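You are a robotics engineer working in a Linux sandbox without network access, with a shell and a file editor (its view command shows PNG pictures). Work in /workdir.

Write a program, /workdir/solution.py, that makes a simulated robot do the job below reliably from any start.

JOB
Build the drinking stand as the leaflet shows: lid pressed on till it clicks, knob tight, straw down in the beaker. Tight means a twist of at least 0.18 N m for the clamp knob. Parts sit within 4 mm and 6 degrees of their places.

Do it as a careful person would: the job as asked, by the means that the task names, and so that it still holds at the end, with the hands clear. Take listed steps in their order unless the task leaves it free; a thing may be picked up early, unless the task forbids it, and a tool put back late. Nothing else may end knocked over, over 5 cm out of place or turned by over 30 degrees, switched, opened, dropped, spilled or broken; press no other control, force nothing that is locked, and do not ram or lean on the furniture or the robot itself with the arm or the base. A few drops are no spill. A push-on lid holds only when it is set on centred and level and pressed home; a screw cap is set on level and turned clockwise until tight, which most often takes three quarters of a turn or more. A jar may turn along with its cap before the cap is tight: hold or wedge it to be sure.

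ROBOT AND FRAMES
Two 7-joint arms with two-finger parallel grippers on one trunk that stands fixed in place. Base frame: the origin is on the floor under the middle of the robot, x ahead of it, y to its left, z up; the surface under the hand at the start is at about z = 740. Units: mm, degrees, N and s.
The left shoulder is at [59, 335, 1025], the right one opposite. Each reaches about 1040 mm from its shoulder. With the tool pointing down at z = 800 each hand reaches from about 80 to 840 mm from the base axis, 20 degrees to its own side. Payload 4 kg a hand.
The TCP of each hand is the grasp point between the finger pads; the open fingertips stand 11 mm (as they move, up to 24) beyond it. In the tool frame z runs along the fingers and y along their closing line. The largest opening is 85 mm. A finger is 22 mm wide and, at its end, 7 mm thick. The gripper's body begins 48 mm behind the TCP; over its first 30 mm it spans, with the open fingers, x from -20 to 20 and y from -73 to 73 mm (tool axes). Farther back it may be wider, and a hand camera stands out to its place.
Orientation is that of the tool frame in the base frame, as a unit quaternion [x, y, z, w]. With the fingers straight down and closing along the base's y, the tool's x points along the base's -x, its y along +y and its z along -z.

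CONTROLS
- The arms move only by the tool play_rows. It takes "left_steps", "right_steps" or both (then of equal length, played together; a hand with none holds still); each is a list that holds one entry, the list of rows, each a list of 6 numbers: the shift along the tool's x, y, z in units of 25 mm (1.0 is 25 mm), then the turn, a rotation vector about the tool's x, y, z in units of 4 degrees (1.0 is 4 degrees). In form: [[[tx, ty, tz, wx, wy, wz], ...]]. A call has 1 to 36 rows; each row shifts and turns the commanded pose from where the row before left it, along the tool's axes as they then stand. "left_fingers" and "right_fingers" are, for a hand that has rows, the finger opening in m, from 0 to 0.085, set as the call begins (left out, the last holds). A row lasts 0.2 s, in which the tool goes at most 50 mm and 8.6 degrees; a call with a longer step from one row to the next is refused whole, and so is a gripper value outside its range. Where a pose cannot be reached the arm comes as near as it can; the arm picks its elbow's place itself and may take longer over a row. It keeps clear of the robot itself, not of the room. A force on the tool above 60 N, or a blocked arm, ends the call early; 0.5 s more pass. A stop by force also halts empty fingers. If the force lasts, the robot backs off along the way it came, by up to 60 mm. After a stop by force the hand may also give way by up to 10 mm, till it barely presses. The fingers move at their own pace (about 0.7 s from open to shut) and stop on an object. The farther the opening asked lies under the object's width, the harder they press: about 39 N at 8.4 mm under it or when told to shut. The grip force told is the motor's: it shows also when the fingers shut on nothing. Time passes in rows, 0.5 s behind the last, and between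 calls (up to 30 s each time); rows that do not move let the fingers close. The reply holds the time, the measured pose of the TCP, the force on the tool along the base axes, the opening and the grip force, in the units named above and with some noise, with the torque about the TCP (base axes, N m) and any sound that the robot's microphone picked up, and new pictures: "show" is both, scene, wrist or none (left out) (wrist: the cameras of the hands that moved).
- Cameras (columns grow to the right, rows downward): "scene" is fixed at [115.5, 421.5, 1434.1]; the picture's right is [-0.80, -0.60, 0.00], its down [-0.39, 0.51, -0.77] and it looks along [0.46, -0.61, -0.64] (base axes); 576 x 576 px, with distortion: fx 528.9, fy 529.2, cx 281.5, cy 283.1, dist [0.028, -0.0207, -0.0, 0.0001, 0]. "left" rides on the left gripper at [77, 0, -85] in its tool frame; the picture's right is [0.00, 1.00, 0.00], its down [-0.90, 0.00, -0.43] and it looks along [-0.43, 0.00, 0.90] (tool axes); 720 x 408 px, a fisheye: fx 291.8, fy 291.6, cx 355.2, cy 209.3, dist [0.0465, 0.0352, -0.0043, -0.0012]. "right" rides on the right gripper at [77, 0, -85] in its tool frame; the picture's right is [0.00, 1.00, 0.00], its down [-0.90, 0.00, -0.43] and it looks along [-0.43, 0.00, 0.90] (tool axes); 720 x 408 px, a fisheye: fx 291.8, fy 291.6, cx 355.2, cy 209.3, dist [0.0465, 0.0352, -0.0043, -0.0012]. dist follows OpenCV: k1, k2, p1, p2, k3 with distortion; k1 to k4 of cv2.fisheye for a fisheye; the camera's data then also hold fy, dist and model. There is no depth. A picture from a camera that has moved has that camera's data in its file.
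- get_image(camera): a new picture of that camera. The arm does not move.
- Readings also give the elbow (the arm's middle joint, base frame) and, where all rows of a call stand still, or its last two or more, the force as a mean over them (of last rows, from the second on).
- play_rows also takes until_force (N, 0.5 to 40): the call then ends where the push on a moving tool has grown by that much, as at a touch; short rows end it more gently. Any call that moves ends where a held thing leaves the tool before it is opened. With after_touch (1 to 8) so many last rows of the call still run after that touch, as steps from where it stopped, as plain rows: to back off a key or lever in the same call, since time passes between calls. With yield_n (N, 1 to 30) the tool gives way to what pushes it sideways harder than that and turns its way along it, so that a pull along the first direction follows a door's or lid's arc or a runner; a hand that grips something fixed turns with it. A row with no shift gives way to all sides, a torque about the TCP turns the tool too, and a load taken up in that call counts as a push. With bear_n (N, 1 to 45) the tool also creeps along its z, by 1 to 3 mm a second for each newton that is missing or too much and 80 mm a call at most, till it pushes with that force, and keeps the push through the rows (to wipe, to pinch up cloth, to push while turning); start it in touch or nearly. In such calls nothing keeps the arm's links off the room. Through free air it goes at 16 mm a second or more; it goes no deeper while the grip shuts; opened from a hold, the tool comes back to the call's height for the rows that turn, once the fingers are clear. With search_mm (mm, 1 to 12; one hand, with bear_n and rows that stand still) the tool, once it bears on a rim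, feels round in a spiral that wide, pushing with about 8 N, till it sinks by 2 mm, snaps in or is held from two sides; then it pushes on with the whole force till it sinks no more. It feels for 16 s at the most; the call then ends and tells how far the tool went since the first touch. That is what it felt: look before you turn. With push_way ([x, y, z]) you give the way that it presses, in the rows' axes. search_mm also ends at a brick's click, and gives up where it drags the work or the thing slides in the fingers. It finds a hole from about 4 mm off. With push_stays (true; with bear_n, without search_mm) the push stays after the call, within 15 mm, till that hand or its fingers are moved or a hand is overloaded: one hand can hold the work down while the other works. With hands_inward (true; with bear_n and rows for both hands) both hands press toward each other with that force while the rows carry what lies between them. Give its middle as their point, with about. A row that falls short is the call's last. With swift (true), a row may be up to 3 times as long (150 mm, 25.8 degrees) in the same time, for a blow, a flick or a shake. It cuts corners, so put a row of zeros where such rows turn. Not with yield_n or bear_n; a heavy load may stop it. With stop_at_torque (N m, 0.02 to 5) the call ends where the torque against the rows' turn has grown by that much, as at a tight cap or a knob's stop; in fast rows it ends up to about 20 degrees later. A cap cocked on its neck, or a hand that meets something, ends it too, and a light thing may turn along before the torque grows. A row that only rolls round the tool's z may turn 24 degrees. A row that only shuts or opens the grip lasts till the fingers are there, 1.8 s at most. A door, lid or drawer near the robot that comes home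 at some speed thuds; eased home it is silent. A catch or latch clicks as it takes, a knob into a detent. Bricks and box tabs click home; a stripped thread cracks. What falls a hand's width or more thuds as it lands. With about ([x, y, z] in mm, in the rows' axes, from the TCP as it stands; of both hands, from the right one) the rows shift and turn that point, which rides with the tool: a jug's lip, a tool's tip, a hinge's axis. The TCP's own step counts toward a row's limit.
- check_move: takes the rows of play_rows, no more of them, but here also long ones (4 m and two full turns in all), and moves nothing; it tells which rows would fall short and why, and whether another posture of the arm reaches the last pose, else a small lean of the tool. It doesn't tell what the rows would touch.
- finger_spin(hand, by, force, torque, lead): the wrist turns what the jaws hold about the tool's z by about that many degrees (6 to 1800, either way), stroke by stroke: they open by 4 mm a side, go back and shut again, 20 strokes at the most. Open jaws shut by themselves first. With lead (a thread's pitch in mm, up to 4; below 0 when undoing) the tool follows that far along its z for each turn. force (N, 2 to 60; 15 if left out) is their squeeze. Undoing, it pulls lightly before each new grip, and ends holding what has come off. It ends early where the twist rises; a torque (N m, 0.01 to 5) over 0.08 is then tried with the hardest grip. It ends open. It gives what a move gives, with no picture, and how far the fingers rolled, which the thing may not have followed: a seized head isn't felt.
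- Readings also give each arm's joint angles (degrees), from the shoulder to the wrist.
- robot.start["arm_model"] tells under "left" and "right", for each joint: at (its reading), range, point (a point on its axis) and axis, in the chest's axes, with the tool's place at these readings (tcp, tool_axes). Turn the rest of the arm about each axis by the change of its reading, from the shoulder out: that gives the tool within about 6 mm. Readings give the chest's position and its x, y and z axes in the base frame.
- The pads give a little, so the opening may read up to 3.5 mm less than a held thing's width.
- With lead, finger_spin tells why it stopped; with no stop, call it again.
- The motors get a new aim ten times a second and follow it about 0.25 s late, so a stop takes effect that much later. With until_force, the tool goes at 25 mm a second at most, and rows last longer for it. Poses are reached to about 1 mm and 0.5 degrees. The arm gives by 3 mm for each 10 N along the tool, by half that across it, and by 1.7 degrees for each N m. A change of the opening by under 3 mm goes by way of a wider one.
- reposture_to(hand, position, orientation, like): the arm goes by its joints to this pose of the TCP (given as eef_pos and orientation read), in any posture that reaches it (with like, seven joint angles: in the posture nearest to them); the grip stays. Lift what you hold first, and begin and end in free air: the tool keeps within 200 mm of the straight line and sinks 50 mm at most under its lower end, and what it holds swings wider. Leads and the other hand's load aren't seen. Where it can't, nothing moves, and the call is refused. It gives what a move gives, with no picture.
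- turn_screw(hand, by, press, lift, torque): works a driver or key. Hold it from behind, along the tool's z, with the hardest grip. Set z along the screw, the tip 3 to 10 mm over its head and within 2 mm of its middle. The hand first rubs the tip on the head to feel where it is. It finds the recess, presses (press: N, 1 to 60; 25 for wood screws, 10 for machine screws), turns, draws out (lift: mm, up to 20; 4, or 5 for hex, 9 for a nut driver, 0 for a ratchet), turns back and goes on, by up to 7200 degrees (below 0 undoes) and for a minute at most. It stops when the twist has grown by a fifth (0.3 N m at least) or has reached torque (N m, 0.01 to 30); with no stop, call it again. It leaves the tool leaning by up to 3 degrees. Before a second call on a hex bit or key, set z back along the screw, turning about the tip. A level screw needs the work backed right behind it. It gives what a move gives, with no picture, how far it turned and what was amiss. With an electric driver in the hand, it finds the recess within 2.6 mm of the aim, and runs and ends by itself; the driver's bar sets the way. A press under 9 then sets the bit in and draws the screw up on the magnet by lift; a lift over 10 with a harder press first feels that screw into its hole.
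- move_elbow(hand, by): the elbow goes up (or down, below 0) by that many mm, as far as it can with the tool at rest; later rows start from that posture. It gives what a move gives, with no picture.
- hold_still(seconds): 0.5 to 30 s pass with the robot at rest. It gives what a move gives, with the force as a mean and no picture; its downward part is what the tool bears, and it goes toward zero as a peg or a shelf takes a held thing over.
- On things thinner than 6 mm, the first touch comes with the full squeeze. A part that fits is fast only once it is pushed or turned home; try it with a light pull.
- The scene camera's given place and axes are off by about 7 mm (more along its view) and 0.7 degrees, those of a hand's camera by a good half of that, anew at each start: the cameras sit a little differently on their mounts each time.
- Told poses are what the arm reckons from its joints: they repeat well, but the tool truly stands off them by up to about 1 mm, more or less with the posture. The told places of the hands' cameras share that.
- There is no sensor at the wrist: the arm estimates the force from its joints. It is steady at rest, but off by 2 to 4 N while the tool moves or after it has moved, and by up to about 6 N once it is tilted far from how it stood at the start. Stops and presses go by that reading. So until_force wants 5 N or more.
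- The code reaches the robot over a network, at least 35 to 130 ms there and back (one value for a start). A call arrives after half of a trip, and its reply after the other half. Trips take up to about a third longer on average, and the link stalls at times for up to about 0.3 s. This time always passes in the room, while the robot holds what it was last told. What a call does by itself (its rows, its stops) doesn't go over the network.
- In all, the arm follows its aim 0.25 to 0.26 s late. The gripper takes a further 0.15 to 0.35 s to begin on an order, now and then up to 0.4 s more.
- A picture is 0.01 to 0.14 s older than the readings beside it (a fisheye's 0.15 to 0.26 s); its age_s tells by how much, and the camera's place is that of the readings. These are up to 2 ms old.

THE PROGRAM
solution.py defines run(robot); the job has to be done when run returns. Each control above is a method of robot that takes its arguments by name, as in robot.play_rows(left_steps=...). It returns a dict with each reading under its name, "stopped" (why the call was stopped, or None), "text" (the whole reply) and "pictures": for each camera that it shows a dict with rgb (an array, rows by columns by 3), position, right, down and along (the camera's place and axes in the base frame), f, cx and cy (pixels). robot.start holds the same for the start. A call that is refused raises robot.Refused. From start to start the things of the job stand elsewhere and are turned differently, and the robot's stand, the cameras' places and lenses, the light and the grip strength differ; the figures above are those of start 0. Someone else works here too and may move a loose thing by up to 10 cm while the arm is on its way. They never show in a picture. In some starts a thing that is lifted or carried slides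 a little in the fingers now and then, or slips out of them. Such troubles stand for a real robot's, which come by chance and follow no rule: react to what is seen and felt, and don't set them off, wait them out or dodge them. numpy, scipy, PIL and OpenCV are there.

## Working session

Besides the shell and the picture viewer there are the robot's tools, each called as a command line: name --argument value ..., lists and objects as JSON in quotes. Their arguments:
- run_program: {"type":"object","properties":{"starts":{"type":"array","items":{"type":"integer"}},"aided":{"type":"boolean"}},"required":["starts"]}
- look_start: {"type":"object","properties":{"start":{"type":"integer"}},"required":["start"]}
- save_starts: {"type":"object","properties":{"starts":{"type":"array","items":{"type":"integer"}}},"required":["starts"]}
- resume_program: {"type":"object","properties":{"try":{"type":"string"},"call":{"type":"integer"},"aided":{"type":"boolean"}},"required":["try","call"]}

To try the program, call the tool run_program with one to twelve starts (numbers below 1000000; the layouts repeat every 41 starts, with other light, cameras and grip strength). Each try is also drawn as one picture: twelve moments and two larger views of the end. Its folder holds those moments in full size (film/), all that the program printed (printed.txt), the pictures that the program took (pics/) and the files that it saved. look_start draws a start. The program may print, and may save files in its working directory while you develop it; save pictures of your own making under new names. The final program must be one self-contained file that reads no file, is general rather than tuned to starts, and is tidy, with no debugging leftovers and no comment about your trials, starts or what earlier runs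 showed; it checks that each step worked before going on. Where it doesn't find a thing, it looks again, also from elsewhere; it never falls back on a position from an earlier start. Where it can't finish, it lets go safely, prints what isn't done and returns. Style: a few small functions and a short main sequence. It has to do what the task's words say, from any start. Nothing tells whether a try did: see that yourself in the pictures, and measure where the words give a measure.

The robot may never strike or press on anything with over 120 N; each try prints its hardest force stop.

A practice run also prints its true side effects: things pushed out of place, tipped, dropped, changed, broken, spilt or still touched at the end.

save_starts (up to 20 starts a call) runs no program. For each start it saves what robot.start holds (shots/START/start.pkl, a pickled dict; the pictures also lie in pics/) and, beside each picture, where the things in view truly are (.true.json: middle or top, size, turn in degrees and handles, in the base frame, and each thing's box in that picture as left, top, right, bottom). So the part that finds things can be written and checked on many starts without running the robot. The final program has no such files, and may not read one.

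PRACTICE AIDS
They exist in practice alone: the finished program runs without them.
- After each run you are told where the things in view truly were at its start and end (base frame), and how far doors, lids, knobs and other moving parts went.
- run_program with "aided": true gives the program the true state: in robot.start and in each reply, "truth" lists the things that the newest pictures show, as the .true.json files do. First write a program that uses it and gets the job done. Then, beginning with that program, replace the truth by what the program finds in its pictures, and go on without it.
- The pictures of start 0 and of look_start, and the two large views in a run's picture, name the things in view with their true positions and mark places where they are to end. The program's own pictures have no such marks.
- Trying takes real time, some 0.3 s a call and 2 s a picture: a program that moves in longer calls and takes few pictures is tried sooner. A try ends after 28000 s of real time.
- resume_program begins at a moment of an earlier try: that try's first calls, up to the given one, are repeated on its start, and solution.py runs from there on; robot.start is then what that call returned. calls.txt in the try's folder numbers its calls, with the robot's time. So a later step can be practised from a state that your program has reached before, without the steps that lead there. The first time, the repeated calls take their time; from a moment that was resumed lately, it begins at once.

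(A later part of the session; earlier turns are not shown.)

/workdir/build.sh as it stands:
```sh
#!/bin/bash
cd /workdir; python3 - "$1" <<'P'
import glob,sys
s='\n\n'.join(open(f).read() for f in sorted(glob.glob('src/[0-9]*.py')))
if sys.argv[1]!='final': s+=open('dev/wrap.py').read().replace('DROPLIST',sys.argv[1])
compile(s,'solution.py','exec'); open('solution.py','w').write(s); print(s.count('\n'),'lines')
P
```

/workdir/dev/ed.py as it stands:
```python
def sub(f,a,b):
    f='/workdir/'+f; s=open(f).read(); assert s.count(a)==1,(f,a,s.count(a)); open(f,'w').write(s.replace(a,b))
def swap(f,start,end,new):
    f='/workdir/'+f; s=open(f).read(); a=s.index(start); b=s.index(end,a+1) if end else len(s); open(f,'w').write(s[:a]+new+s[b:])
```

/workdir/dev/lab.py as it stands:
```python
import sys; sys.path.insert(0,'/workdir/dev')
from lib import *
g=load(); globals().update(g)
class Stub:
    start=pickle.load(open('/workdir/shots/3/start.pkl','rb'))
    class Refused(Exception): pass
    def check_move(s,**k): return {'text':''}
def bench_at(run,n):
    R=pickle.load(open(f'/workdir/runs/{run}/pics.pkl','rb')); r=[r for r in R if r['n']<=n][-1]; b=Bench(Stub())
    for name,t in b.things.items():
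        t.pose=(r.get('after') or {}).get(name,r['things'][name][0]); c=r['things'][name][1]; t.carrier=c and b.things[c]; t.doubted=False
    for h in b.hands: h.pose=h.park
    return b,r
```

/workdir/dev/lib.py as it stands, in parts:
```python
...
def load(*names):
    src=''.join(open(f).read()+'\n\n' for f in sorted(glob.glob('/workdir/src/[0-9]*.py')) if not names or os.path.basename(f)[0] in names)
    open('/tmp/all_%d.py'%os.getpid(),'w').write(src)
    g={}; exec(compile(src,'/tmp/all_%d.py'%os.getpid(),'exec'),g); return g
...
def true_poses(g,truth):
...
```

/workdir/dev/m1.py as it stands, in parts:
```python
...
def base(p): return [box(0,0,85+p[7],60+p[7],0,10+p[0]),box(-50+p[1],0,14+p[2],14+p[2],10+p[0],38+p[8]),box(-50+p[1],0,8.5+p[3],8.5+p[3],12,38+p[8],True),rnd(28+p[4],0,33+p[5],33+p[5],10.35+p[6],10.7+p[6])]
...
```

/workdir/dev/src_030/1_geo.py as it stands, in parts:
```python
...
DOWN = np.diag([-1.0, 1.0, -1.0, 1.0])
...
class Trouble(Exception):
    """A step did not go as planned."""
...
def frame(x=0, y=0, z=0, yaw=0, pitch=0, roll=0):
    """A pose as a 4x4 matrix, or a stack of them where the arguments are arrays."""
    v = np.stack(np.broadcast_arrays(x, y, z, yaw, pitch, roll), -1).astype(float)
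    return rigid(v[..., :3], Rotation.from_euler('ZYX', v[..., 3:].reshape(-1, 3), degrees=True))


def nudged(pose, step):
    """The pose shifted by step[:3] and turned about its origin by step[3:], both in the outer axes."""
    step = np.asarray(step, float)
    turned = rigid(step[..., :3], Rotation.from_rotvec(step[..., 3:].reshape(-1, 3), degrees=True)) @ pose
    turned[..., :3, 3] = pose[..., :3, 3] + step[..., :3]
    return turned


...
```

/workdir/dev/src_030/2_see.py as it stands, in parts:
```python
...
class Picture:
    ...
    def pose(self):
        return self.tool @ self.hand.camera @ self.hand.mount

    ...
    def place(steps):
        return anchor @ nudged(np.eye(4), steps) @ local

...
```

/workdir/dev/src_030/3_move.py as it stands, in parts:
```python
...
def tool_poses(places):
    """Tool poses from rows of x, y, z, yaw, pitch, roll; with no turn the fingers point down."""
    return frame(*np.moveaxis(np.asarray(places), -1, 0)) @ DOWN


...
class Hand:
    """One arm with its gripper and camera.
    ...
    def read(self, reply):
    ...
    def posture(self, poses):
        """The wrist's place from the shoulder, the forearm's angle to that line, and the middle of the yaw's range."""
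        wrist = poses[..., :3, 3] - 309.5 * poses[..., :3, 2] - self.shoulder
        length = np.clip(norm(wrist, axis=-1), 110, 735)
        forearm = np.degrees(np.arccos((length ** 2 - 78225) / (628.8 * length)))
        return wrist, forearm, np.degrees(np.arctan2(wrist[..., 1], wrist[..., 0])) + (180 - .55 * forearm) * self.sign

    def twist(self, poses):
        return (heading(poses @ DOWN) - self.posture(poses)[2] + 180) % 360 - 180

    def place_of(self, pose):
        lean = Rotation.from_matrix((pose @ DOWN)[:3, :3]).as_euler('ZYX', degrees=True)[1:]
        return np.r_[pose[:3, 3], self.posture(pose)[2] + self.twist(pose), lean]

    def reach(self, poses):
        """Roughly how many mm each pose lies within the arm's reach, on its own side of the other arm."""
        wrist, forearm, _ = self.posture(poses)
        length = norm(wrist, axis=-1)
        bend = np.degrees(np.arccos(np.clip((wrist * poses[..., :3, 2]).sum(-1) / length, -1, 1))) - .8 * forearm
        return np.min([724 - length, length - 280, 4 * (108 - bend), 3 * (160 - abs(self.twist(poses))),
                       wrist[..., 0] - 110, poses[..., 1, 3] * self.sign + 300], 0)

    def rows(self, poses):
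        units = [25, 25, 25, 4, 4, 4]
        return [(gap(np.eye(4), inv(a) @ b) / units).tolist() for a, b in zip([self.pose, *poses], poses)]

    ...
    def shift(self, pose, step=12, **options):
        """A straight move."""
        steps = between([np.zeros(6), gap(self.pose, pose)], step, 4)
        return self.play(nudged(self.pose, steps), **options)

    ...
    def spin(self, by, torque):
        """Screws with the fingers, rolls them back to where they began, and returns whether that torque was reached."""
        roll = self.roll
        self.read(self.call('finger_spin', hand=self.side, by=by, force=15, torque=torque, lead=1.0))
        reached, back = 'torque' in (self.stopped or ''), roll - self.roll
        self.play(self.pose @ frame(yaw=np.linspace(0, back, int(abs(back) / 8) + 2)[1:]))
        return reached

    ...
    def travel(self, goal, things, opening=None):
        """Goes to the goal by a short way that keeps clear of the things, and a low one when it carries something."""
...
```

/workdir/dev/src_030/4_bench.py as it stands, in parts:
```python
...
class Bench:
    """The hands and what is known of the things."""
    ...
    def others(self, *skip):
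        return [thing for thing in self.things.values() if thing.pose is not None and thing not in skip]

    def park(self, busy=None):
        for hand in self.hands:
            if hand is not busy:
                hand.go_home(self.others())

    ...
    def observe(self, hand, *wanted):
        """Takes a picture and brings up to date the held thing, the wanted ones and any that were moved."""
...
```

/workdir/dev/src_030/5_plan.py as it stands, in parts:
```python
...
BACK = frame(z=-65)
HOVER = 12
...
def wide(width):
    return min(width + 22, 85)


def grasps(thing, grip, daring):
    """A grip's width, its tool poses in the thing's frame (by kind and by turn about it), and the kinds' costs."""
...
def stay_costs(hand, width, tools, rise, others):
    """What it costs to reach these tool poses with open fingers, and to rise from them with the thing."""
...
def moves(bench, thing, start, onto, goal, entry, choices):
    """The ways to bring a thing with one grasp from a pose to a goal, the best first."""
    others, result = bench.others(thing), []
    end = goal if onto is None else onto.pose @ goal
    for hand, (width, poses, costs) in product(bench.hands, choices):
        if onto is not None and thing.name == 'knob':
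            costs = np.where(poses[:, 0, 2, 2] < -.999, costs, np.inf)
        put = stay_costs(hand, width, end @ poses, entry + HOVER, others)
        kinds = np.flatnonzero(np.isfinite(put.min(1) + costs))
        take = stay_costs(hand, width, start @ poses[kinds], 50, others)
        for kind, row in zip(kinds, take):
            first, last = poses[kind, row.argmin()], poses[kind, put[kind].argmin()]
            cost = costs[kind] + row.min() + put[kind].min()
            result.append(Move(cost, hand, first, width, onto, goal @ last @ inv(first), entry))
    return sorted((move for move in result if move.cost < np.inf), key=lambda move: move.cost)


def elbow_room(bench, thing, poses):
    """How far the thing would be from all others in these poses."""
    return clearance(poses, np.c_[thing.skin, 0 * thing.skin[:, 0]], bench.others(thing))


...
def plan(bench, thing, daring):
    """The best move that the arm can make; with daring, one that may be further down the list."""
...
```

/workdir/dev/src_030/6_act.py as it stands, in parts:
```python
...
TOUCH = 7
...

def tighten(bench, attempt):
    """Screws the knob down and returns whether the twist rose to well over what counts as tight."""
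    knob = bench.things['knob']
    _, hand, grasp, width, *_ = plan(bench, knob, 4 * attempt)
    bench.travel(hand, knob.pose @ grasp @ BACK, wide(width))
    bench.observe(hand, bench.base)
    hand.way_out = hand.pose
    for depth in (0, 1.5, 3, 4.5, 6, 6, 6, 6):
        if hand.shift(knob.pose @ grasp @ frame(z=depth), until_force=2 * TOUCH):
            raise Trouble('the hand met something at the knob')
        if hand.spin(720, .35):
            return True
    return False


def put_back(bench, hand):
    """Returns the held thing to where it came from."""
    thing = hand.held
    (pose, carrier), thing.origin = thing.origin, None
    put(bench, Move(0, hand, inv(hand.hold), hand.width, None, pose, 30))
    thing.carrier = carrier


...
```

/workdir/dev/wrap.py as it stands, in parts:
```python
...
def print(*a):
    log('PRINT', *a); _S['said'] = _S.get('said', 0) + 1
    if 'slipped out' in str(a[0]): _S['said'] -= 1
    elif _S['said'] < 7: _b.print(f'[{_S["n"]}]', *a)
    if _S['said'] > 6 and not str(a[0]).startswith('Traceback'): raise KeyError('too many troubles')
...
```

run_program --starts '[20,21,22,23,24,25,26,27,28,29]'

```text
start 20: the program ran to its end; ended at 792 s after 378 calls; force stops 0; side effects: none; picture: runs/030_start20/film.png
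truly, at the start (base frame, mm): square post middle [722.0, -380.0, 831.0], turned -95.0 degrees; beaker ring middle [666.0, 60.0, 748.0], turned 157.0 degrees; spacer tube middle [816.0, -3.0, 790.0], turned -64.0 degrees; slim beaker middle [721.0, 247.0, 796.0], turned -95.0 degrees; straw guide middle [521.0, -528.0, 748.0], turned 81.0 degrees; steel straw middle [715.0, -448.0, 857.0], turned -95.0 degrees; beaker lid middle [494.0, 7.0, 752.0], turned 6.0 degrees; clamp knob middle [622.0, -428.0, 752.0], turned 113.0 degrees; parts block middle [719.0, -410.0, 755.0], turned -95.0 degrees; stand base middle [660.0, -140.0, 759.0], turned -90.0 degrees
truly, at the end (base frame, mm): square post middle [660.0, -90.0, 839.0], turned 0.0 degrees; beaker ring middle [660.0, -139.0, 792.0], turned -90.0 degrees; spacer tube middle [660.0, -90.0, 850.0], turned -91.0 degrees; slim beaker middle [658.0, -169.0, 808.0], turned -118.0 degrees; straw guide middle [660.0, -127.0, 908.0], turned -91.0 degrees; steel straw middle [659.0, -168.0, 868.0], turned -89.0 degrees; beaker lid middle [658.0, -169.0, 870.0], turned -32.0 degrees; clamp knob middle [660.0, -90.0, 928.0], turned -14.0 degrees

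start 21: the program ran to its end; ended at 1122 s after 552 calls; force stops 0; side effects: none; picture: runs/030_start21/film.png
truly, at the start (base frame, mm): square post middle [752.0, -213.0, 831.0], turned -96.0 degrees; beaker ring middle [602.0, 289.0, 748.0], turned 169.0 degrees; spacer tube middle [639.0, 187.0, 790.0], turned -58.0 degrees; slim beaker middle [798.0, 152.0, 796.0], turned 180.0 degrees; straw guide middle [605.0, -268.0, 748.0], turned 15.0 degrees; steel straw middle [744.0, -281.0, 857.0], turned -96.0 degrees; beaker lid middle [756.0, 409.0, 752.0], turned -39.0 degrees; clamp knob middle [522.0, -31.0, 752.0], turned 116.0 degrees; stand base middle [660.0, 10.0, 759.0], turned -90.0 degrees; parts block middle [749.0, -243.0, 755.0], turned -96.0 degrees
truly, at the end (base frame, mm): square post middle [660.0, 60.0, 839.0], turned 0.0 degrees; beaker ring middle [660.0, 11.0, 792.0], turned -90.0 degrees; spacer tube middle [660.0, 60.0, 850.0], turned 0.0 degrees; slim beaker middle [659.0, -19.0, 808.0], turned -107.0 degrees; straw guide middle [660.0, 23.0, 907.0], turned -90.0 degrees; steel straw middle [743.0, -281.0, 857.0], turned -96.0 degrees; beaker lid middle [659.0, -19.0, 870.0], turned -98.0 degrees; clamp knob middle [612.0, -305.0, 752.0], turned 96.0 degrees
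Trouble: the knob is not where it was.
Not done: fitting the knob, and the steps after it.

start 22: the program ran to its end; ended at 1178 s after 604 calls; force stops 0; side effects: none; picture: runs/030_start22/film.png
truly, at the start (base frame, mm): square post middle [768.0, -252.0, 831.0], turned -73.0 degrees; beaker ring middle [524.0, 237.0, 748.0], turned 136.0 degrees; spacer tube middle [673.0, 241.0, 790.0], turned -86.0 degrees; slim beaker middle [730.0, 319.0, 796.0], turned 113.0 degrees; straw guide middle [572.0, -243.0, 748.0], turned -71.0 degrees; steel straw middle [786.0, -317.0, 857.0], turned -73.0 degrees; beaker lid middle [649.0, 427.0, 752.0], turned -89.0 degrees; clamp knob middle [544.0, -146.0, 752.0], turned -66.0 degrees; stand base middle [660.0, 10.0, 759.0], turned -90.0 degrees; parts block middle [777.0, -280.0, 755.0], turned -73.0 degrees
truly, at the end (base frame, mm): square post middle [660.0, 60.0, 839.0], turned 0.0 degrees; beaker ring middle [660.0, 11.0, 792.0], turned -90.0 degrees; spacer tube middle [660.0, 59.0, 850.0], turned -90.0 degrees; slim beaker middle [661.0, -19.0, 808.0], turned 71.0 degrees; straw guide middle [660.0, 22.0, 907.0], turned -90.0 degrees; steel straw middle [786.0, -317.0, 857.0], turned -73.0 degrees; beaker lid middle [661.0, -19.0, 870.0], turned -74.0 degrees; clamp knob middle [668.0, -284.0, 752.0], turned -83.0 degrees
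Trouble: the lid slipped out.
Not done: fitting the knob, and the steps after it.

start 23: the program ran to its end; ended at 694 s after 308 calls; force stops 0; side effects: none; picture: runs/030_start23/film.png
truly, at the start (base frame, mm): square post middle [627.0, -257.0, 831.0], turned -107.0 degrees; beaker ring middle [484.0, 236.0, 748.0], turned -65.0 degrees; spacer tube middle [613.0, 162.0, 790.0], turned -88.0 degrees; slim beaker middle [451.0, -8.0, 796.0], turned 125.0 degrees; straw guide middle [714.0, -201.0, 748.0], turned 84.0 degrees; steel straw middle [606.0, -322.0, 857.0], turned -107.0 degrees; beaker lid middle [546.0, 436.0, 752.0], turned -92.0 degrees; clamp knob middle [471.0, -157.0, 752.0], turned -19.0 degrees; parts block middle [618.0, -286.0, 755.0], turned -107.0 degrees; stand base middle [610.0, 10.0, 759.0], turned -90.0 degrees
truly, at the end (base frame, mm): square post middle [610.0, 60.0, 839.0], turned -1.0 degrees; beaker ring middle [611.0, 11.0, 792.0], turned -89.0 degrees; spacer tube middle [610.0, 60.0, 850.0], turned -90.0 degrees; slim beaker middle [610.0, -19.0, 808.0], turned 138.0 degrees; straw guide middle [610.0, 23.0, 908.0], turned -91.0 degrees; steel straw middle [609.0, -18.0, 868.0], turned -88.0 degrees; beaker lid middle [610.0, -19.0, 870.0], turned -124.0 degrees; clamp knob middle [610.0, 60.0, 928.0], turned -6.0 degrees

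start 24: the program ran to its end; ended at 757 s after 367 calls; force stops 0; side effects: none; picture: runs/030_start24/film.png
truly, at the start (base frame, mm): square post middle [516.0, -311.0, 831.0], turned -123.0 degrees; beaker ring middle [355.0, 57.0, 748.0], turned 10.0 degrees; spacer tube middle [456.0, 162.0, 790.0], turned -115.0 degrees; slim beaker middle [595.0, 183.0, 796.0], turned 16.0 degrees; straw guide middle [280.0, -186.0, 748.0], turned 87.0 degrees; steel straw middle [477.0, -368.0, 857.0], turned -123.0 degrees; beaker lid middle [310.0, 283.0, 752.0], turned -129.0 degrees; clamp knob middle [339.0, -400.0, 752.0], turned 56.0 degrees; parts block middle [499.0, -336.0, 755.0], turned -123.0 degrees; stand base middle [460.0, -90.0, 759.0], turned -90.0 degrees; leaflet middle [727.0, -126.0, 873.0], turned -104.0 degrees
truly, at the end (base frame, mm): square post middle [460.0, -40.0, 839.0], turned -88.0 degrees; beaker ring middle [462.0, -89.0, 792.0], turned -88.0 degrees; spacer tube middle [460.0, -40.0, 850.0], turned -88.0 degrees; slim beaker middle [461.0, -118.0, 808.0], turned 2.0 degrees; straw guide middle [461.0, -77.0, 908.0], turned -88.0 degrees; steel straw middle [461.0, -118.0, 868.0], turned -90.0 degrees; beaker lid middle [461.0, -118.0, 870.0], turned 8.0 degrees; clamp knob middle [460.0, -40.0, 928.0], turned 37.0 degrees; parts block middle [499.0, -336.0, 755.0], turned -123.0 degrees
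Trouble: the guide slipped out.

start 25: the program ran to its end; ended at 672 s after 304 calls; force stops 0; side effects: none; picture: runs/030_start25/film.png
truly, at the start (base frame, mm): square post middle [550.0, -291.0, 831.0], turned -90.0 degrees; beaker ring middle [390.0, 372.0, 748.0], turned 78.0 degrees; spacer tube middle [635.0, 105.0, 790.0], turned -60.0 degrees; slim beaker middle [511.0, 175.0, 796.0], turned -25.0 degrees; straw guide middle [686.0, -147.0, 748.0], turned 78.0 degrees; steel straw middle [549.0, -360.0, 857.0], turned -90.0 degrees; beaker lid middle [390.0, 102.0, 752.0], turned 22.0 degrees; clamp knob middle [344.0, -198.0, 752.0], turned 174.0 degrees; parts block middle [550.0, -321.0, 755.0], turned -90.0 degrees; stand base middle [510.0, -40.0, 759.0], turned -90.0 degrees; leaflet middle [772.0, 139.0, 873.0], turned -90.0 degrees
truly, at the end (base frame, mm): square post middle [510.0, 10.0, 839.0], turned -88.0 degrees; beaker ring middle [512.0, -39.0, 792.0], turned -88.0 degrees; spacer tube middle [510.0, 10.0, 850.0], turned -88.0 degrees; slim beaker middle [511.0, -68.0, 808.0], turned -32.0 degrees; straw guide middle [511.0, -27.0, 908.0], turned -88.0 degrees; steel straw middle [512.0, -69.0, 868.0], turned -60.0 degrees; beaker lid middle [511.0, -68.0, 870.0], turned -8.0 degrees; clamp knob middle [510.0, 10.0, 928.0], turned 171.0 degrees; parts block middle [550.0, -321.0, 755.0], turned -90.0 degrees

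start 26: the program ran to its end; ended at 1356 s after 654 calls; force stops 0; side effects: none; picture: runs/030_start26/film.png
truly, at the start (base frame, mm): square post middle [747.0, -272.0, 831.0], turned -114.0 degrees; beaker ring middle [494.0, 262.0, 748.0], turned 134.0 degrees; spacer tube middle [611.0, 87.0, 790.0], turned -115.0 degrees; slim beaker middle [648.0, 342.0, 796.0], turned 4.0 degrees; straw guide middle [466.0, -300.0, 748.0], turned 179.0 degrees; steel straw middle [718.0, -333.0, 857.0], turned -114.0 degrees; beaker lid middle [577.0, 469.0, 752.0], turned -64.0 degrees; clamp knob middle [537.0, -500.0, 752.0], turned 169.0 degrees; stand base middle [610.0, -40.0, 759.0], turned -90.0 degrees; parts block middle [734.0, -299.0, 755.0], turned -114.0 degrees
truly, at the end (base frame, mm): square post middle [610.0, 10.0, 839.0], turned 0.0 degrees; beaker ring middle [610.0, -39.0, 792.0], turned -90.0 degrees; spacer tube middle [610.0, 10.0, 850.0], turned -90.0 degrees; slim beaker middle [609.0, -69.0, 808.0], turned 116.0 degrees; straw guide middle [611.0, -27.0, 908.0], turned -90.0 degrees; steel straw middle [610.0, -69.0, 868.0], turned -90.0 degrees; beaker lid middle [609.0, -69.0, 870.0], turned -113.0 degrees; clamp knob middle [610.0, 10.0, 928.0], turned 162.0 degrees
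Trouble: the ring is not where it was.
Trouble: the ring has slid too far in the fingers.
Trouble: the beaker slipped out.
Trouble: the beaker is not where it was.
Trouble: the beaker is not where it was.
Trouble: the beaker slipped out.
Trouble: the beaker slipped out.
Trouble: the beaker slipped out.

start 27: the program ran to its end; ended at 720 s after 353 calls; force stops 0; side effects: none; picture: runs/030_start27/film.png
truly, at the start (base frame, mm): square post middle [653.0, -292.0, 831.0], turned -97.0 degrees; beaker ring middle [550.0, 148.0, 748.0], turned -1.0 degrees; spacer tube middle [502.0, -14.0, 790.0], turned -121.0 degrees; slim beaker middle [446.0, 57.0, 796.0], turned 60.0 degrees; straw guide middle [358.0, -246.0, 748.0], turned -45.0 degrees; steel straw middle [644.0, -359.0, 857.0], turned -97.0 degrees; beaker lid middle [390.0, 241.0, 752.0], turned 123.0 degrees; clamp knob middle [445.0, -387.0, 752.0], turned -152.0 degrees; parts block middle [650.0, -322.0, 755.0], turned -97.0 degrees; stand base middle [510.0, -140.0, 759.0], turned -90.0 degrees; leaflet middle [783.0, 15.0, 873.0], turned -86.0 degrees
truly, at the end (base frame, mm): square post middle [510.0, -90.0, 839.0], turned -89.0 degrees; beaker ring middle [511.0, -139.0, 792.0], turned -89.0 degrees; spacer tube middle [510.0, -90.0, 850.0], turned -179.0 degrees; slim beaker middle [510.0, -168.0, 808.0], turned 64.0 degrees; straw guide middle [510.0, -128.0, 908.0], turned -89.0 degrees; steel straw middle [511.0, -169.0, 868.0], turned -58.0 degrees; beaker lid middle [510.0, -168.0, 870.0], turned 113.0 degrees; clamp knob middle [510.0, -90.0, 928.0], turned -171.0 degrees; tomato pizza slice middle [420.0, 720.0, 763.0], turned -87.0 degrees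; serving board middle [470.0, 720.0, 746.0], turned -90.0 degrees
Trouble: the lid is not where it was.

start 28: the program ran to its end; ended at 682 s after 311 calls; force stops 0; side effects: none; picture: runs/030_start28/film.png
truly, at the start (base frame, mm): square post middle [549.0, -372.0, 831.0], turned -94.0 degrees; beaker ring middle [661.0, 64.0, 748.0], turned -92.0 degrees; spacer tube middle [578.0, 111.0, 790.0], turned -75.0 degrees; slim beaker middle [506.0, 178.0, 796.0], turned -107.0 degrees; straw guide middle [349.0, -91.0, 748.0], turned -99.0 degrees; steel straw middle [544.0, -440.0, 857.0], turned -94.0 degrees; beaker lid middle [444.0, 73.0, 752.0], turned 19.0 degrees; clamp knob middle [374.0, -438.0, 752.0], turned 5.0 degrees; parts block middle [547.0, -402.0, 755.0], turned -94.0 degrees; stand base middle [510.0, -90.0, 759.0], turned -90.0 degrees; leaflet middle [831.0, -73.0, 873.0], turned -86.0 degrees
truly, at the end (base frame, mm): square post middle [510.0, -40.0, 839.0], turned -90.0 degrees; beaker ring middle [512.0, -89.0, 792.0], turned -88.0 degrees; spacer tube middle [510.0, -40.0, 850.0], turned -90.0 degrees; slim beaker middle [511.0, -118.0, 808.0], turned -109.0 degrees; straw guide middle [510.0, -77.0, 908.0], turned -90.0 degrees; steel straw middle [511.0, -118.0, 869.0], turned -90.0 degrees; beaker lid middle [511.0, -118.0, 870.0], turned -10.0 degrees; clamp knob middle [510.0, -40.0, 928.0], turned -5.0 degrees; parts block middle [547.0, -402.0, 755.0], turned -94.0 degrees

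start 29: the program ran to its end; ended at 1052 s after 517 calls; force stops 0; side effects: none; picture: runs/030_start29/film.png
truly, at the start (base frame, mm): square post middle [440.0, -318.0, 831.0], turned -85.0 degrees; beaker ring middle [358.0, 30.0, 748.0], turned 90.0 degrees; spacer tube middle [614.0, 146.0, 790.0], turned -107.0 degrees; slim beaker middle [629.0, 16.0, 796.0], turned -53.0 degrees; straw guide middle [639.0, -197.0, 748.0], turned 101.0 degrees; steel straw middle [445.0, -386.0, 857.0], turned -85.0 degrees; beaker lid middle [615.0, 303.0, 752.0], turned 165.0 degrees; clamp knob middle [341.0, -316.0, 752.0], turned -101.0 degrees; parts block middle [442.0, -348.0, 755.0], turned -85.0 degrees; stand base middle [510.0, -40.0, 759.0], turned -90.0 degrees; leaflet middle [824.0, 57.0, 873.0], turned -94.0 degrees
truly, at the end (base frame, mm): square post middle [510.0, 10.0, 839.0], turned -89.0 degrees; beaker ring middle [511.0, -39.0, 792.0], turned -89.0 degrees; spacer tube middle [510.0, 10.0, 850.0], turned -179.0 degrees; slim beaker middle [509.0, -68.0, 808.0], turned -45.0 degrees; straw guide middle [511.0, -27.0, 908.0], turned -89.0 degrees; steel straw middle [510.0, -69.0, 868.0], turned -92.0 degrees; beaker lid middle [509.0, -68.0, 870.0], turned 121.0 degrees; clamp knob middle [510.0, 10.0, 928.0], turned -148.0 degrees; parts block middle [442.0, -348.0, 755.0], turned -85.0 degrees
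Trouble: the post slipped out.
Trouble: the spacer slipped out.
Trouble: the knob is not where it was.
```

View /workdir/runs/030_start21/film.png

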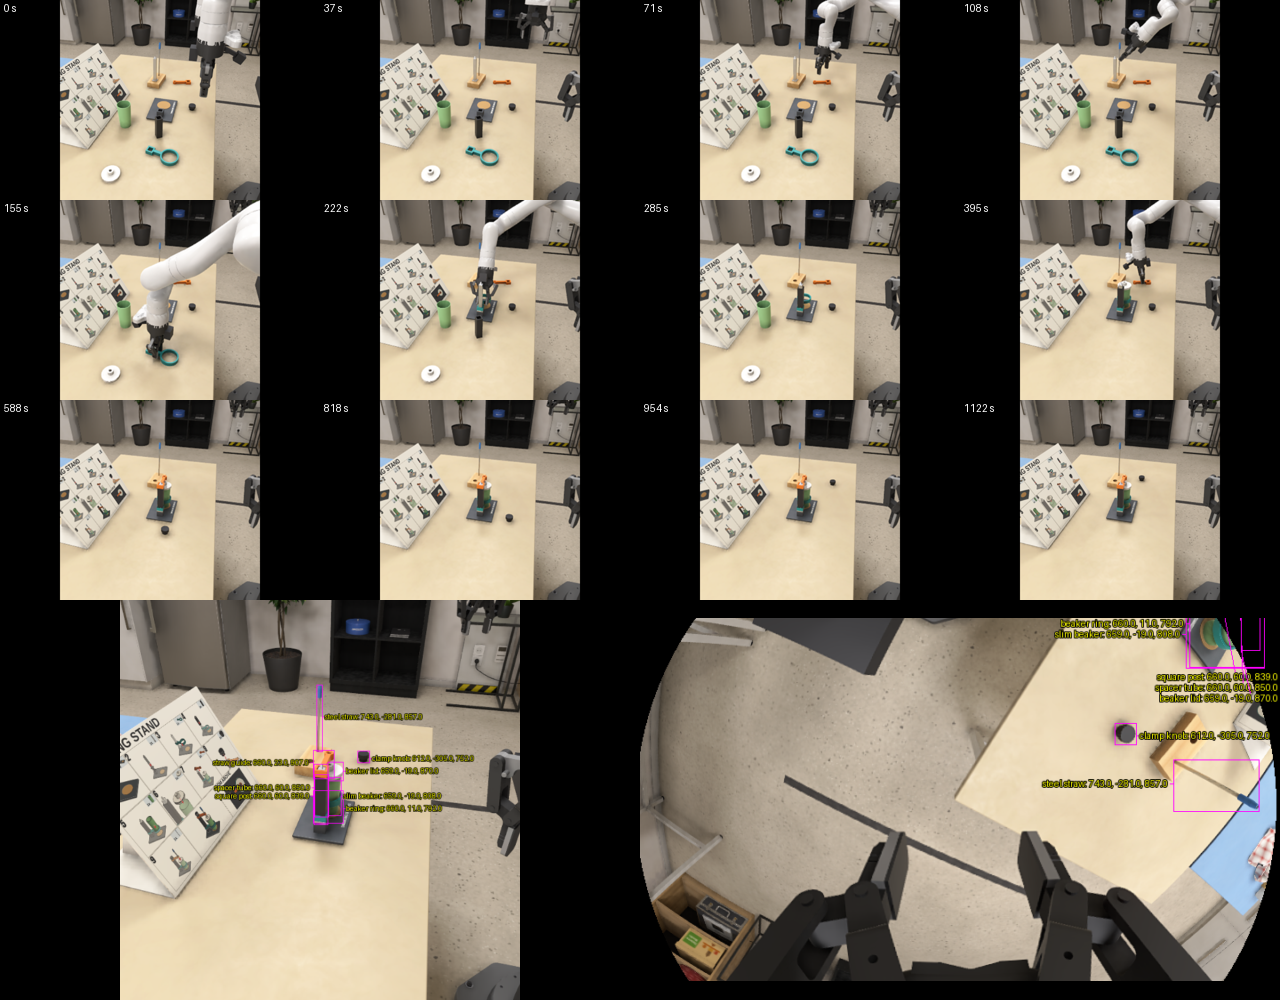

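```bash
cd /workdir && ./build.sh && cat > /tmp/t.py <<'P'
import sys; sys.path.insert(0,'/workdir/dev')
from lab import *
b,r=bench_at('027_start89',330)
for X,Y in ((660,10),(660,-40),(660,-90),(610,-40)):
    for h in b.hands:
        print(X,Y,h.side,[round(float(norm(h.posture(tool_poses([X,Y+50,z,0,0,0]))[0]))) for z in (948,954.5,972,1020)])
P
python3 /tmp/t.py; grep -ho "stand base middle \[[-0-9., ]*\]" -r runs/*/printed.txt 2>/dev/null | sort | uniq -c | head; python3 - <<'P'
import pickle
s=pickle.load(open('/workdir/shots/3/start.pkl','rb'))
for j in s['arm_model']['left']['joints'] if 'joints' in s['arm_model']['left'] else [s['arm_model']['left']]: print(j)
P
```

```text
1307 lines
660 10 left [699, 701, 707, 726]
660 10 right [754, 756, 762, 779]
660 -40 left [720, 722, 728, 746]
660 -40 right [729, 731, 737, 755]
660 -90 left [744, 746, 752, 769]
660 -90 right [707, 709, 715, 734]
610 -40 left [679, 681, 688, 707]
610 -40 right [689, 691, 697, 716]
{'at': [0.28, 22.74, -42.43, 81.49, 15.2, 81.54, 137.61], 'range': [[-175.0, 175.0], [-126.0, 126.0], [-175.0, 175.0], [2.0, 145.0], [-175.0, 175.0], [-117.0, 117.0], [-175.0, 175.0]], 'point': [[60.0, 330.0, -128.4], [60.0, 335.4, 0.0], [141.4, 341.4, 194.0], [218.7, 336.3, 389.7], [366.3, 191.8, 361.0], [443.2, 120.6, 345.5], [443.1, 120.1, 178.1]], 'axis': [[0.0, 0.0, -1.0], [0.0049, 1.0, 0.0], [0.3866, -0.0019, 0.9223], [0.6258, 0.735, -0.2608], [0.7271, -0.6708, -0.1458], [0.6779, 0.7351, -0.0014], [0.0, -0.002, -1.0]], 'slides': [False, False, False, False, False, False, False], 'tcp': [443.1, 119.8, 36.0], 'tool_axes': [[-1.0, 0.0051, 0.0], [0.0051, 1.0, -0.002], [0.0, -0.002, -1.0]]}
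```

```bash
cd /workdir && python3 - <<'P'
import sys; sys.path.insert(0,'/workdir/dev')
from ed import *
sub('src/5_plan.py',"poses[:, 0, 2, 2] < -.999","poses[:, 0, 2, 2] < -.93")
swap('src/6_act.py','def tighten(','def put_back(','''def tighten(bench, attempt):
    """Screws the knob down and returns whether the twist rose to well over what counts as tight."""
    knob = bench.things['knob']
    upright = frame(*knob.pose[:3, 3]) @ frame(z=32.5) @ DOWN
    hand = min(bench.hands, key=lambda hand: norm(hand.posture(upright)[0]))
    upright = upright @ frame(yaw=hand.twist(upright))
    grasp = inv(knob.pose) @ upright
    bench.travel(hand, hand.within_reach(upright, BACK), wide(34))
    bench.observe(hand, bench.base)
    hand.way_out = hand.pose
    for depth in (0, 1.5, 3, 4.5, 6, 6, 6, 6):
        if hand.shift(knob.pose @ grasp @ frame(z=depth), until_force=2 * TOUCH):
            raise Trouble('the hand met something at the knob')
        if hand.spin(720, .35):
            return True
    return False


''')
sub('src/3_move.py','''    def rows(self, poses):''','''    def within_reach(self, pose, back):
        """A pose back from this one, with the tool leaning toward the shoulder as far as the arm's reach calls for."""
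        axis = np.cross(self.shoulder - pose[:3, 3], pose[:3, 2])
        poses = nudged(pose, np.outer(range(20), np.r_[0, 0, 0, axis / norm(axis)])) @ back
        return poses[np.argmax(self.reach(poses) > 15)]

    def rows(self, poses):''')
P
cat > /tmp/t.py <<'P'
import sys; sys.path.insert(0,'/workdir/dev')
from lab import *
b,r=bench_at('027_start89',330)
for X,Y in ((660,10),(660,-40),(660,-90),(610,-40),(460,-140),(460,10),(560,-190)):
    upright=frame(X,Y+50,922)@frame(z=32.5)@DOWN
    hand = min(b.hands, key=lambda hand: norm(hand.posture(upright)[0]))
    upright = upright @ frame(yaw=hand.twist(upright)); p=hand.within_reach(upright,BACK)
    print(X,Y,hand.side,hand.place_of(upright),hand.twist(upright).round(),hand.reach(upright).round(),hand.place_of(p),hand.reach(p).round())
P
python3 /tmp/t.py
```

```text
660 10 left [660.    60.   954.5  144.34   0.     0.  ] 0.0 23.0 [ 656.9    61.41 1019.41  144.33    2.94   -0.58] 16.0
660 -40 left [660.   10.  954.5 144.8   0.    0. ] 0.0 2.0 [ 653.03   13.76 1019.02  144.75    6.95   -0.84] 20.0
660 -90 right [ 660.    -40.    954.5  -144.21    0.      0.  ] 0.0 15.0 [ 654.91  -42.49 1019.25 -144.17    4.93    0.85] 21.0
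610 -40 left [610.   10.  954.5 135.4   0.    0. ] 0.0 43.0 [ 610.    10.  1019.5  135.4    0.     0. ] 17.0
460 -140 right [ 460.    -90.    954.5  -119.46    0.      0.  ] 0.0 134.0 [ 460.    -90.   1019.5  -119.46    0.      0.  ] 95.0
460 10 left [460.    60.   954.5  117.59   0.     0.  ] 0.0 130.0 [ 460.     60.   1019.5   117.59    0.      0.  ] 91.0
560 -190 right [ 560.   -140.    954.5  -134.78    0.      0.  ] -0.0 116.0 [ 560.   -140.   1019.5  -134.78    0.      0.  ] 78.0
```

save_starts --starts '[20,21,22,23,24,25,26,27,28,29]'

```text
shots/20: start.pkl, pics/000_scene.true.json, pics/000_right.true.json, pics/000_left.true.json
shots/21: start.pkl, pics/000_scene.true.json, pics/000_right.true.json, pics/000_left.true.json
shots/22: start.pkl, pics/000_scene.true.json, pics/000_right.true.json, pics/000_left.true.json
shots/23: start.pkl, pics/000_scene.true.json, pics/000_right.true.json, pics/000_left.true.json
shots/24: start.pkl, pics/000_scene.true.json, pics/000_right.true.json, pics/000_left.true.json
shots/25: start.pkl, pics/000_scene.true.json, pics/000_right.true.json, pics/000_left.true.json
shots/26: start.pkl, pics/000_scene.true.json, pics/000_right.true.json, pics/000_left.true.json
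shots/27: start.pkl, pics/000_scene.true.json, pics/000_right.true.json, pics/000_left.true.json
shots/28: start.pkl, pics/000_scene.true.json, pics/000_right.true.json, pics/000_left.true.json
shots/29: start.pkl, pics/000_scene.true.json, pics/000_right.true.json, pics/000_left.true.json
```

```bash
cd /workdir && ls dev shots | tr '\n' ' '; cat shots/21/pics/000_scene.true.json | head -c 900
```

```text
dev: L base0.py cal.py dims.py ed.py explore_last.py fallen.py geo0.py lab.py lib.py m1.py m2.py m3.py mont.py reinspect.py show.py slides.py solution_030.py src_020 src_023 src_024 src_026 src_029 src_030 strawfit.py wrap.py x1.npy x1_0.001.npy x1_2.npy  shots: 0 1 10 11 12 13 14 15 16 17 18 19 2 20 21 22 23 24 25 26 27 28 29 3 4 5 6 7 8 9 {"time_s": 0.0, "things": [{"name": "square post", "centre": [752.0, -213.0, 831.0], "size": [28.0, 28.0, 173.0], "yaw": -96.0, "tilt": 0, "foot_top_z": [745.0, 918.0], "box": [265, 161, 283, 236]}, {"name": "beaker ring", "centre": [602.0, 289.0, 748.0], "size": [127.0, 69.0, 16.0], "yaw": 169.0, "tilt": 0, "foot_top_z": [740.0, 756.0], "box": [246, 419, 342, 479]}, {"name": "spacer tube", "centre": [639.0, 187.0, 790.0], "size": [25.0, 25.0, 100.0], "yaw": -58.0, "tilt": 0, "foot_top_z": [740.0, 840.0], "box": [273, 331, 296, 399]}, {"name": "slim beaker", "centre": [798.0, 152.0, 796.0], "size": [58.0, 58.0, 112.0], "yaw": 180.0, "tilt": 0, "foot_top_z": [740.0, 852.0], "box": [163, 289, 205, 370]}, {"name": "straw guide", "centre": [605.0, -268.0, 748.0], "size": [103.0, 29.0, 16.0], "yaw": 15.0, "tilt": 0, "foot_top_z": [740.0, 756.0], "box": [325, 230, 377, 244]}, {"name": "steel s
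```

```bash
cd /workdir && cat > dev/dry.py <<'P'
"""Dry run of the planner: dry.py 'layout:X,Y' ... (layout shifted so that the base is at X,Y)"""
import sys; sys.path.insert(0,'/workdir/dev')
from lab import *
def layout(s):
    T={}
    for f in sorted(glob.glob(f'/workdir/shots/{s}/pics/*.true.json')): T.update(true_poses(g,json.load(open(f))['things']))
    return T
def play(self,poses,opening=None,**k):
    self.pose=poses[-1]
    if opening is not None: self.opening=opening
Hand.play=play
def go_home(self,things): self.pose=self.park
Hand.go_home=go_home
for spec in sys.argv[1:]:
    s,_,xy=spec.partition(':'); T=layout(s); b=Bench(Stub()); c=(T['base']@frame(50))[:2,3]
    d=np.array(eval(xy))-c if xy else np.zeros(2)
    if 'leaflet' not in T: T['leaflet']=frame(c[0]+255,c[1]+60,740,-92)@frame(0,-29,133,90,-63)
    for n,t in b.things.items(): t.pose=frame(*d)@T[n] if n in T else None; t.doubted=False
    out=f'{spec} base {(c+d).round()} missing {[n for n in b.things if n not in T]}:'; t0=time.time()
    for t in b.parts:
        if t.pose is None: t.pose=b.base.pose@t.seat; continue
        for attempt in range(4):
            try:
                b.park(); m=plan(b,t,4*attempt); h=m.hand; take=t.pose@m.grasp
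                b.travel(h,take@BACK,wide(m.width)); lifts=frame(z=np.arange(50,231,30)); h.pose=lifts[np.argmax(elbow_room(b,t,lifts@t.pose)>18)]@take
                h.held,h.width,h.hold,h.opening=t,m.width,inv(m.grasp),m.width
                above=frame(z=m.entry+HOVER+np.array([20,0]))@m.place()@m.grasp
                try: b.travel(h,above[0] if h.reach(above[0])>10 else above[1])
                finally: h.held=None
                t.pose=m.place(); out+=f' {t.name[:2]}{"" if m.onto else "~"}{h.side[0].upper()}{m.cost:.0f}/{np.degrees(np.arccos(-(t.pose@m.grasp)[2,2])):.0f}'
                if m.onto: break
            except Trouble as e: out+=f' [{str(e)[:22]}]'
        else: out+=f' FAIL-{t.name}'; t.pose=b.base.pose@t.seat
    print(out,f'{time.time()-t0:.0f}s',flush=True)
P
(python3 dev/dry.py 21 22 21:660,-40 21:660,-90 22:660,-40 22:660,-90 > /tmp/a.txt 2>&1 &  python3 dev/dry.py 20:660,-40 20:660,-90 26:660,-40 26:660,-90 23:660,-40 23:660,-90 > /tmp/b.txt 2>&1; wait); cat /tmp/a.txt /tmp/b.txt
```

```text
21 base [660.  10.] missing []: poR12/40 ri~L217/0 ri~R219/0 ri~L220/0 ri~L223/0 FAIL-ring spL7/10 beL10/40 liL23/10 guR26/20 knL1/10 stR9/40 26s
22 base [660.  10.] missing []: poR13/40 ri~L217/0 ri~L219/0 ri~L223/0 ri~L223/10 FAIL-ring spL7/10 beL9/10 liL23/10 guL23/20 knL2/10 stR9/40 26s
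21:660,-40 base [660. -40.] missing []: poR12/40 ri~L217/0 ri~R218/0 ri~R223/0 ri~L219/0 FAIL-ring spL9/20 beL10/40 liL27/10 guR23/20 knL2/10 stR9/40 27s
21:660,-90 base [660. -90.] missing []: poR12/40 ri~L217/0 ri~L219/0 ri~L221/0 ri~L223/0 FAIL-ring spL9/20 beR10/40 liL28/20 guR23/20 knR1/10 stR9/40 28s
22:660,-40 base [660. -40.] missing []: poR13/40 ri~L217/0 ri~L217/0 ri~L219/0 ri~L221/0 FAIL-ring spL9/20 beL11/40 liL27/10 guR25/20 knL2/10 stR9/40 26s
22:660,-90 base [660. -90.] missing []: poR12/40 ri~L63/0 riL48/20 spL10/20 beR9/40 liL28/20 guR25/20 knR2/10 stR7/30 16s
20:660,-40 base [660. -40.] missing []: poR13/40 ri~L217/0 ri~L219/0 ri~L222/0 ri~L223/0 FAIL-ring spL21/30 beL11/40 liR23/10 guR24/20 knR4/20 stR9/40 27s
20:660,-90 base [660. -90.] missing []: poR13/40 ri~L217/0 ri~L218/0 ri~L218/0 ri~L222/0 FAIL-ring spR20/30 beL18/50 liR21/0 guR24/10 knR1/10 stR9/40 28s
26:660,-40 base [660. -40.] missing []: poR14/40 ri~L217/0 ri~L218/0 ri~L220/0 ri~L218/0 FAIL-ring spL9/20 beL10/40 liL27/10 guR27/20 knR4/20 stR9/40 28s
26:660,-90 base [660. -90.] missing []: poR14/40 ri~L217/0 ri~R220/0 ri~R222/0 ri~L221/0 FAIL-ring spL9/20 beL17/50 liL28/20 guR27/20 knR2/10 stR9/40 29s
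23:660,-40 base [660. -40.] missing []: poR7/10 ri~L218/0 ri~L218/0 ri~L222/0 ri~L221/0 FAIL-ring spL10/20 beR9/10 liL27/10 guR30/20 knL2/10 stR9/40 27s
23:660,-90 base [660. -90.] missing []: poR6/10 ri~L217/0 ri~L220/0 ri~L222/0 ri~L219/0 FAIL-ring spL10/20 beR9/0 liL28/20 guR31/20 knR1/10 stR9/40 27s
```

```bash
cd /workdir && cat > /tmp/t.py <<'P'
import sys; sys.argv=sys.argv[:1]; sys.path.insert(0,'/workdir/dev')
exec(open('/workdir/dev/dry.py').read())
T=layout(21); print('leaflet' in T, T.get('leaflet'))
for X,Y in ((660,10),(660,-40),(660,-90),(610,-40)):
  for lx in (255,320):
    b=Bench(Stub()); b.base.pose=frame(X,Y+50,740,-90); b.things['post'].pose=b.base.pose@b.things['post'].seat
    b.things['leaflet'].pose=frame(X+lx,Y+60,740,-92)@frame(0,-29,133,90,-63)
    t=b.things['ring']; end=b.base.pose@t.seat; out=[]
    for grip in t.grips:
        width,poses,costs=grasps(t,grip,0)
        for h in b.hands:
            c=stay_costs(h,width,end@poses,t.entry+HOVER,b.others(t))[:,0]+costs
            for k in np.argsort(c)[:2]:
                if np.isfinite(c[k]): out.append((round(c[k]),h.side[0],grip[0],h.place_of(end@poses[k,0])[2:5].round().tolist(),round(float(h.twist(end@poses[k,0])))))
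    print(X,Y,lx,sorted(out)[:3])
P
python3 /tmp/t.py
```

```text
False None
660 10 255 [(30, 'r', 26, [812.0, -270.0, -30.0], -128), (34, 'r', 26, [814.0, -270.0, -30.0], -128), (46, 'r', 29, [816.0, -270.0, -20.0], -130)]
660 10 320 [(30, 'r', 26, [812.0, -270.0, -30.0], -128), (34, 'r', 26, [814.0, -270.0, -30.0], -128), (46, 'r', 29, [816.0, -270.0, -20.0], -130)]
660 -40 255 [(30, 'r', 26, [812.0, -270.0, -30.0], -125), (34, 'r', 26, [814.0, -270.0, -30.0], -125), (43, 'r', 29, [816.0, -270.0, -20.0], -128)]
660 -40 320 [(30, 'r', 26, [812.0, -270.0, -30.0], -125), (34, 'r', 26, [814.0, -270.0, -30.0], -125), (43, 'r', 29, [816.0, -270.0, -20.0], -128)]
660 -90 255 [(30, 'r', 26, [812.0, -270.0, -30.0], -121), (34, 'r', 26, [814.0, -270.0, -30.0], -121), (43, 'r', 29, [816.0, -270.0, -20.0], -125)]
660 -90 320 [(30, 'r', 26, [812.0, -270.0, -30.0], -121), (34, 'r', 26, [814.0, -270.0, -30.0], -121), (43, 'r', 29, [816.0, -270.0, -20.0], -125)]
610 -40 255 [(30, 'r', 26, [812.0, -270.0, -30.0], -131), (34, 'r', 26, [814.0, -270.0, -30.0], -131), (43, 'r', 29, [816.0, -270.0, -20.0], -134)]
610 -40 320 [(30, 'r', 26, [812.0, -270.0, -30.0], -131), (34, 'r', 26, [814.0, -270.0, -30.0], -131), (43, 'r', 29, [816.0, -270.0, -20.0], -134)]
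```

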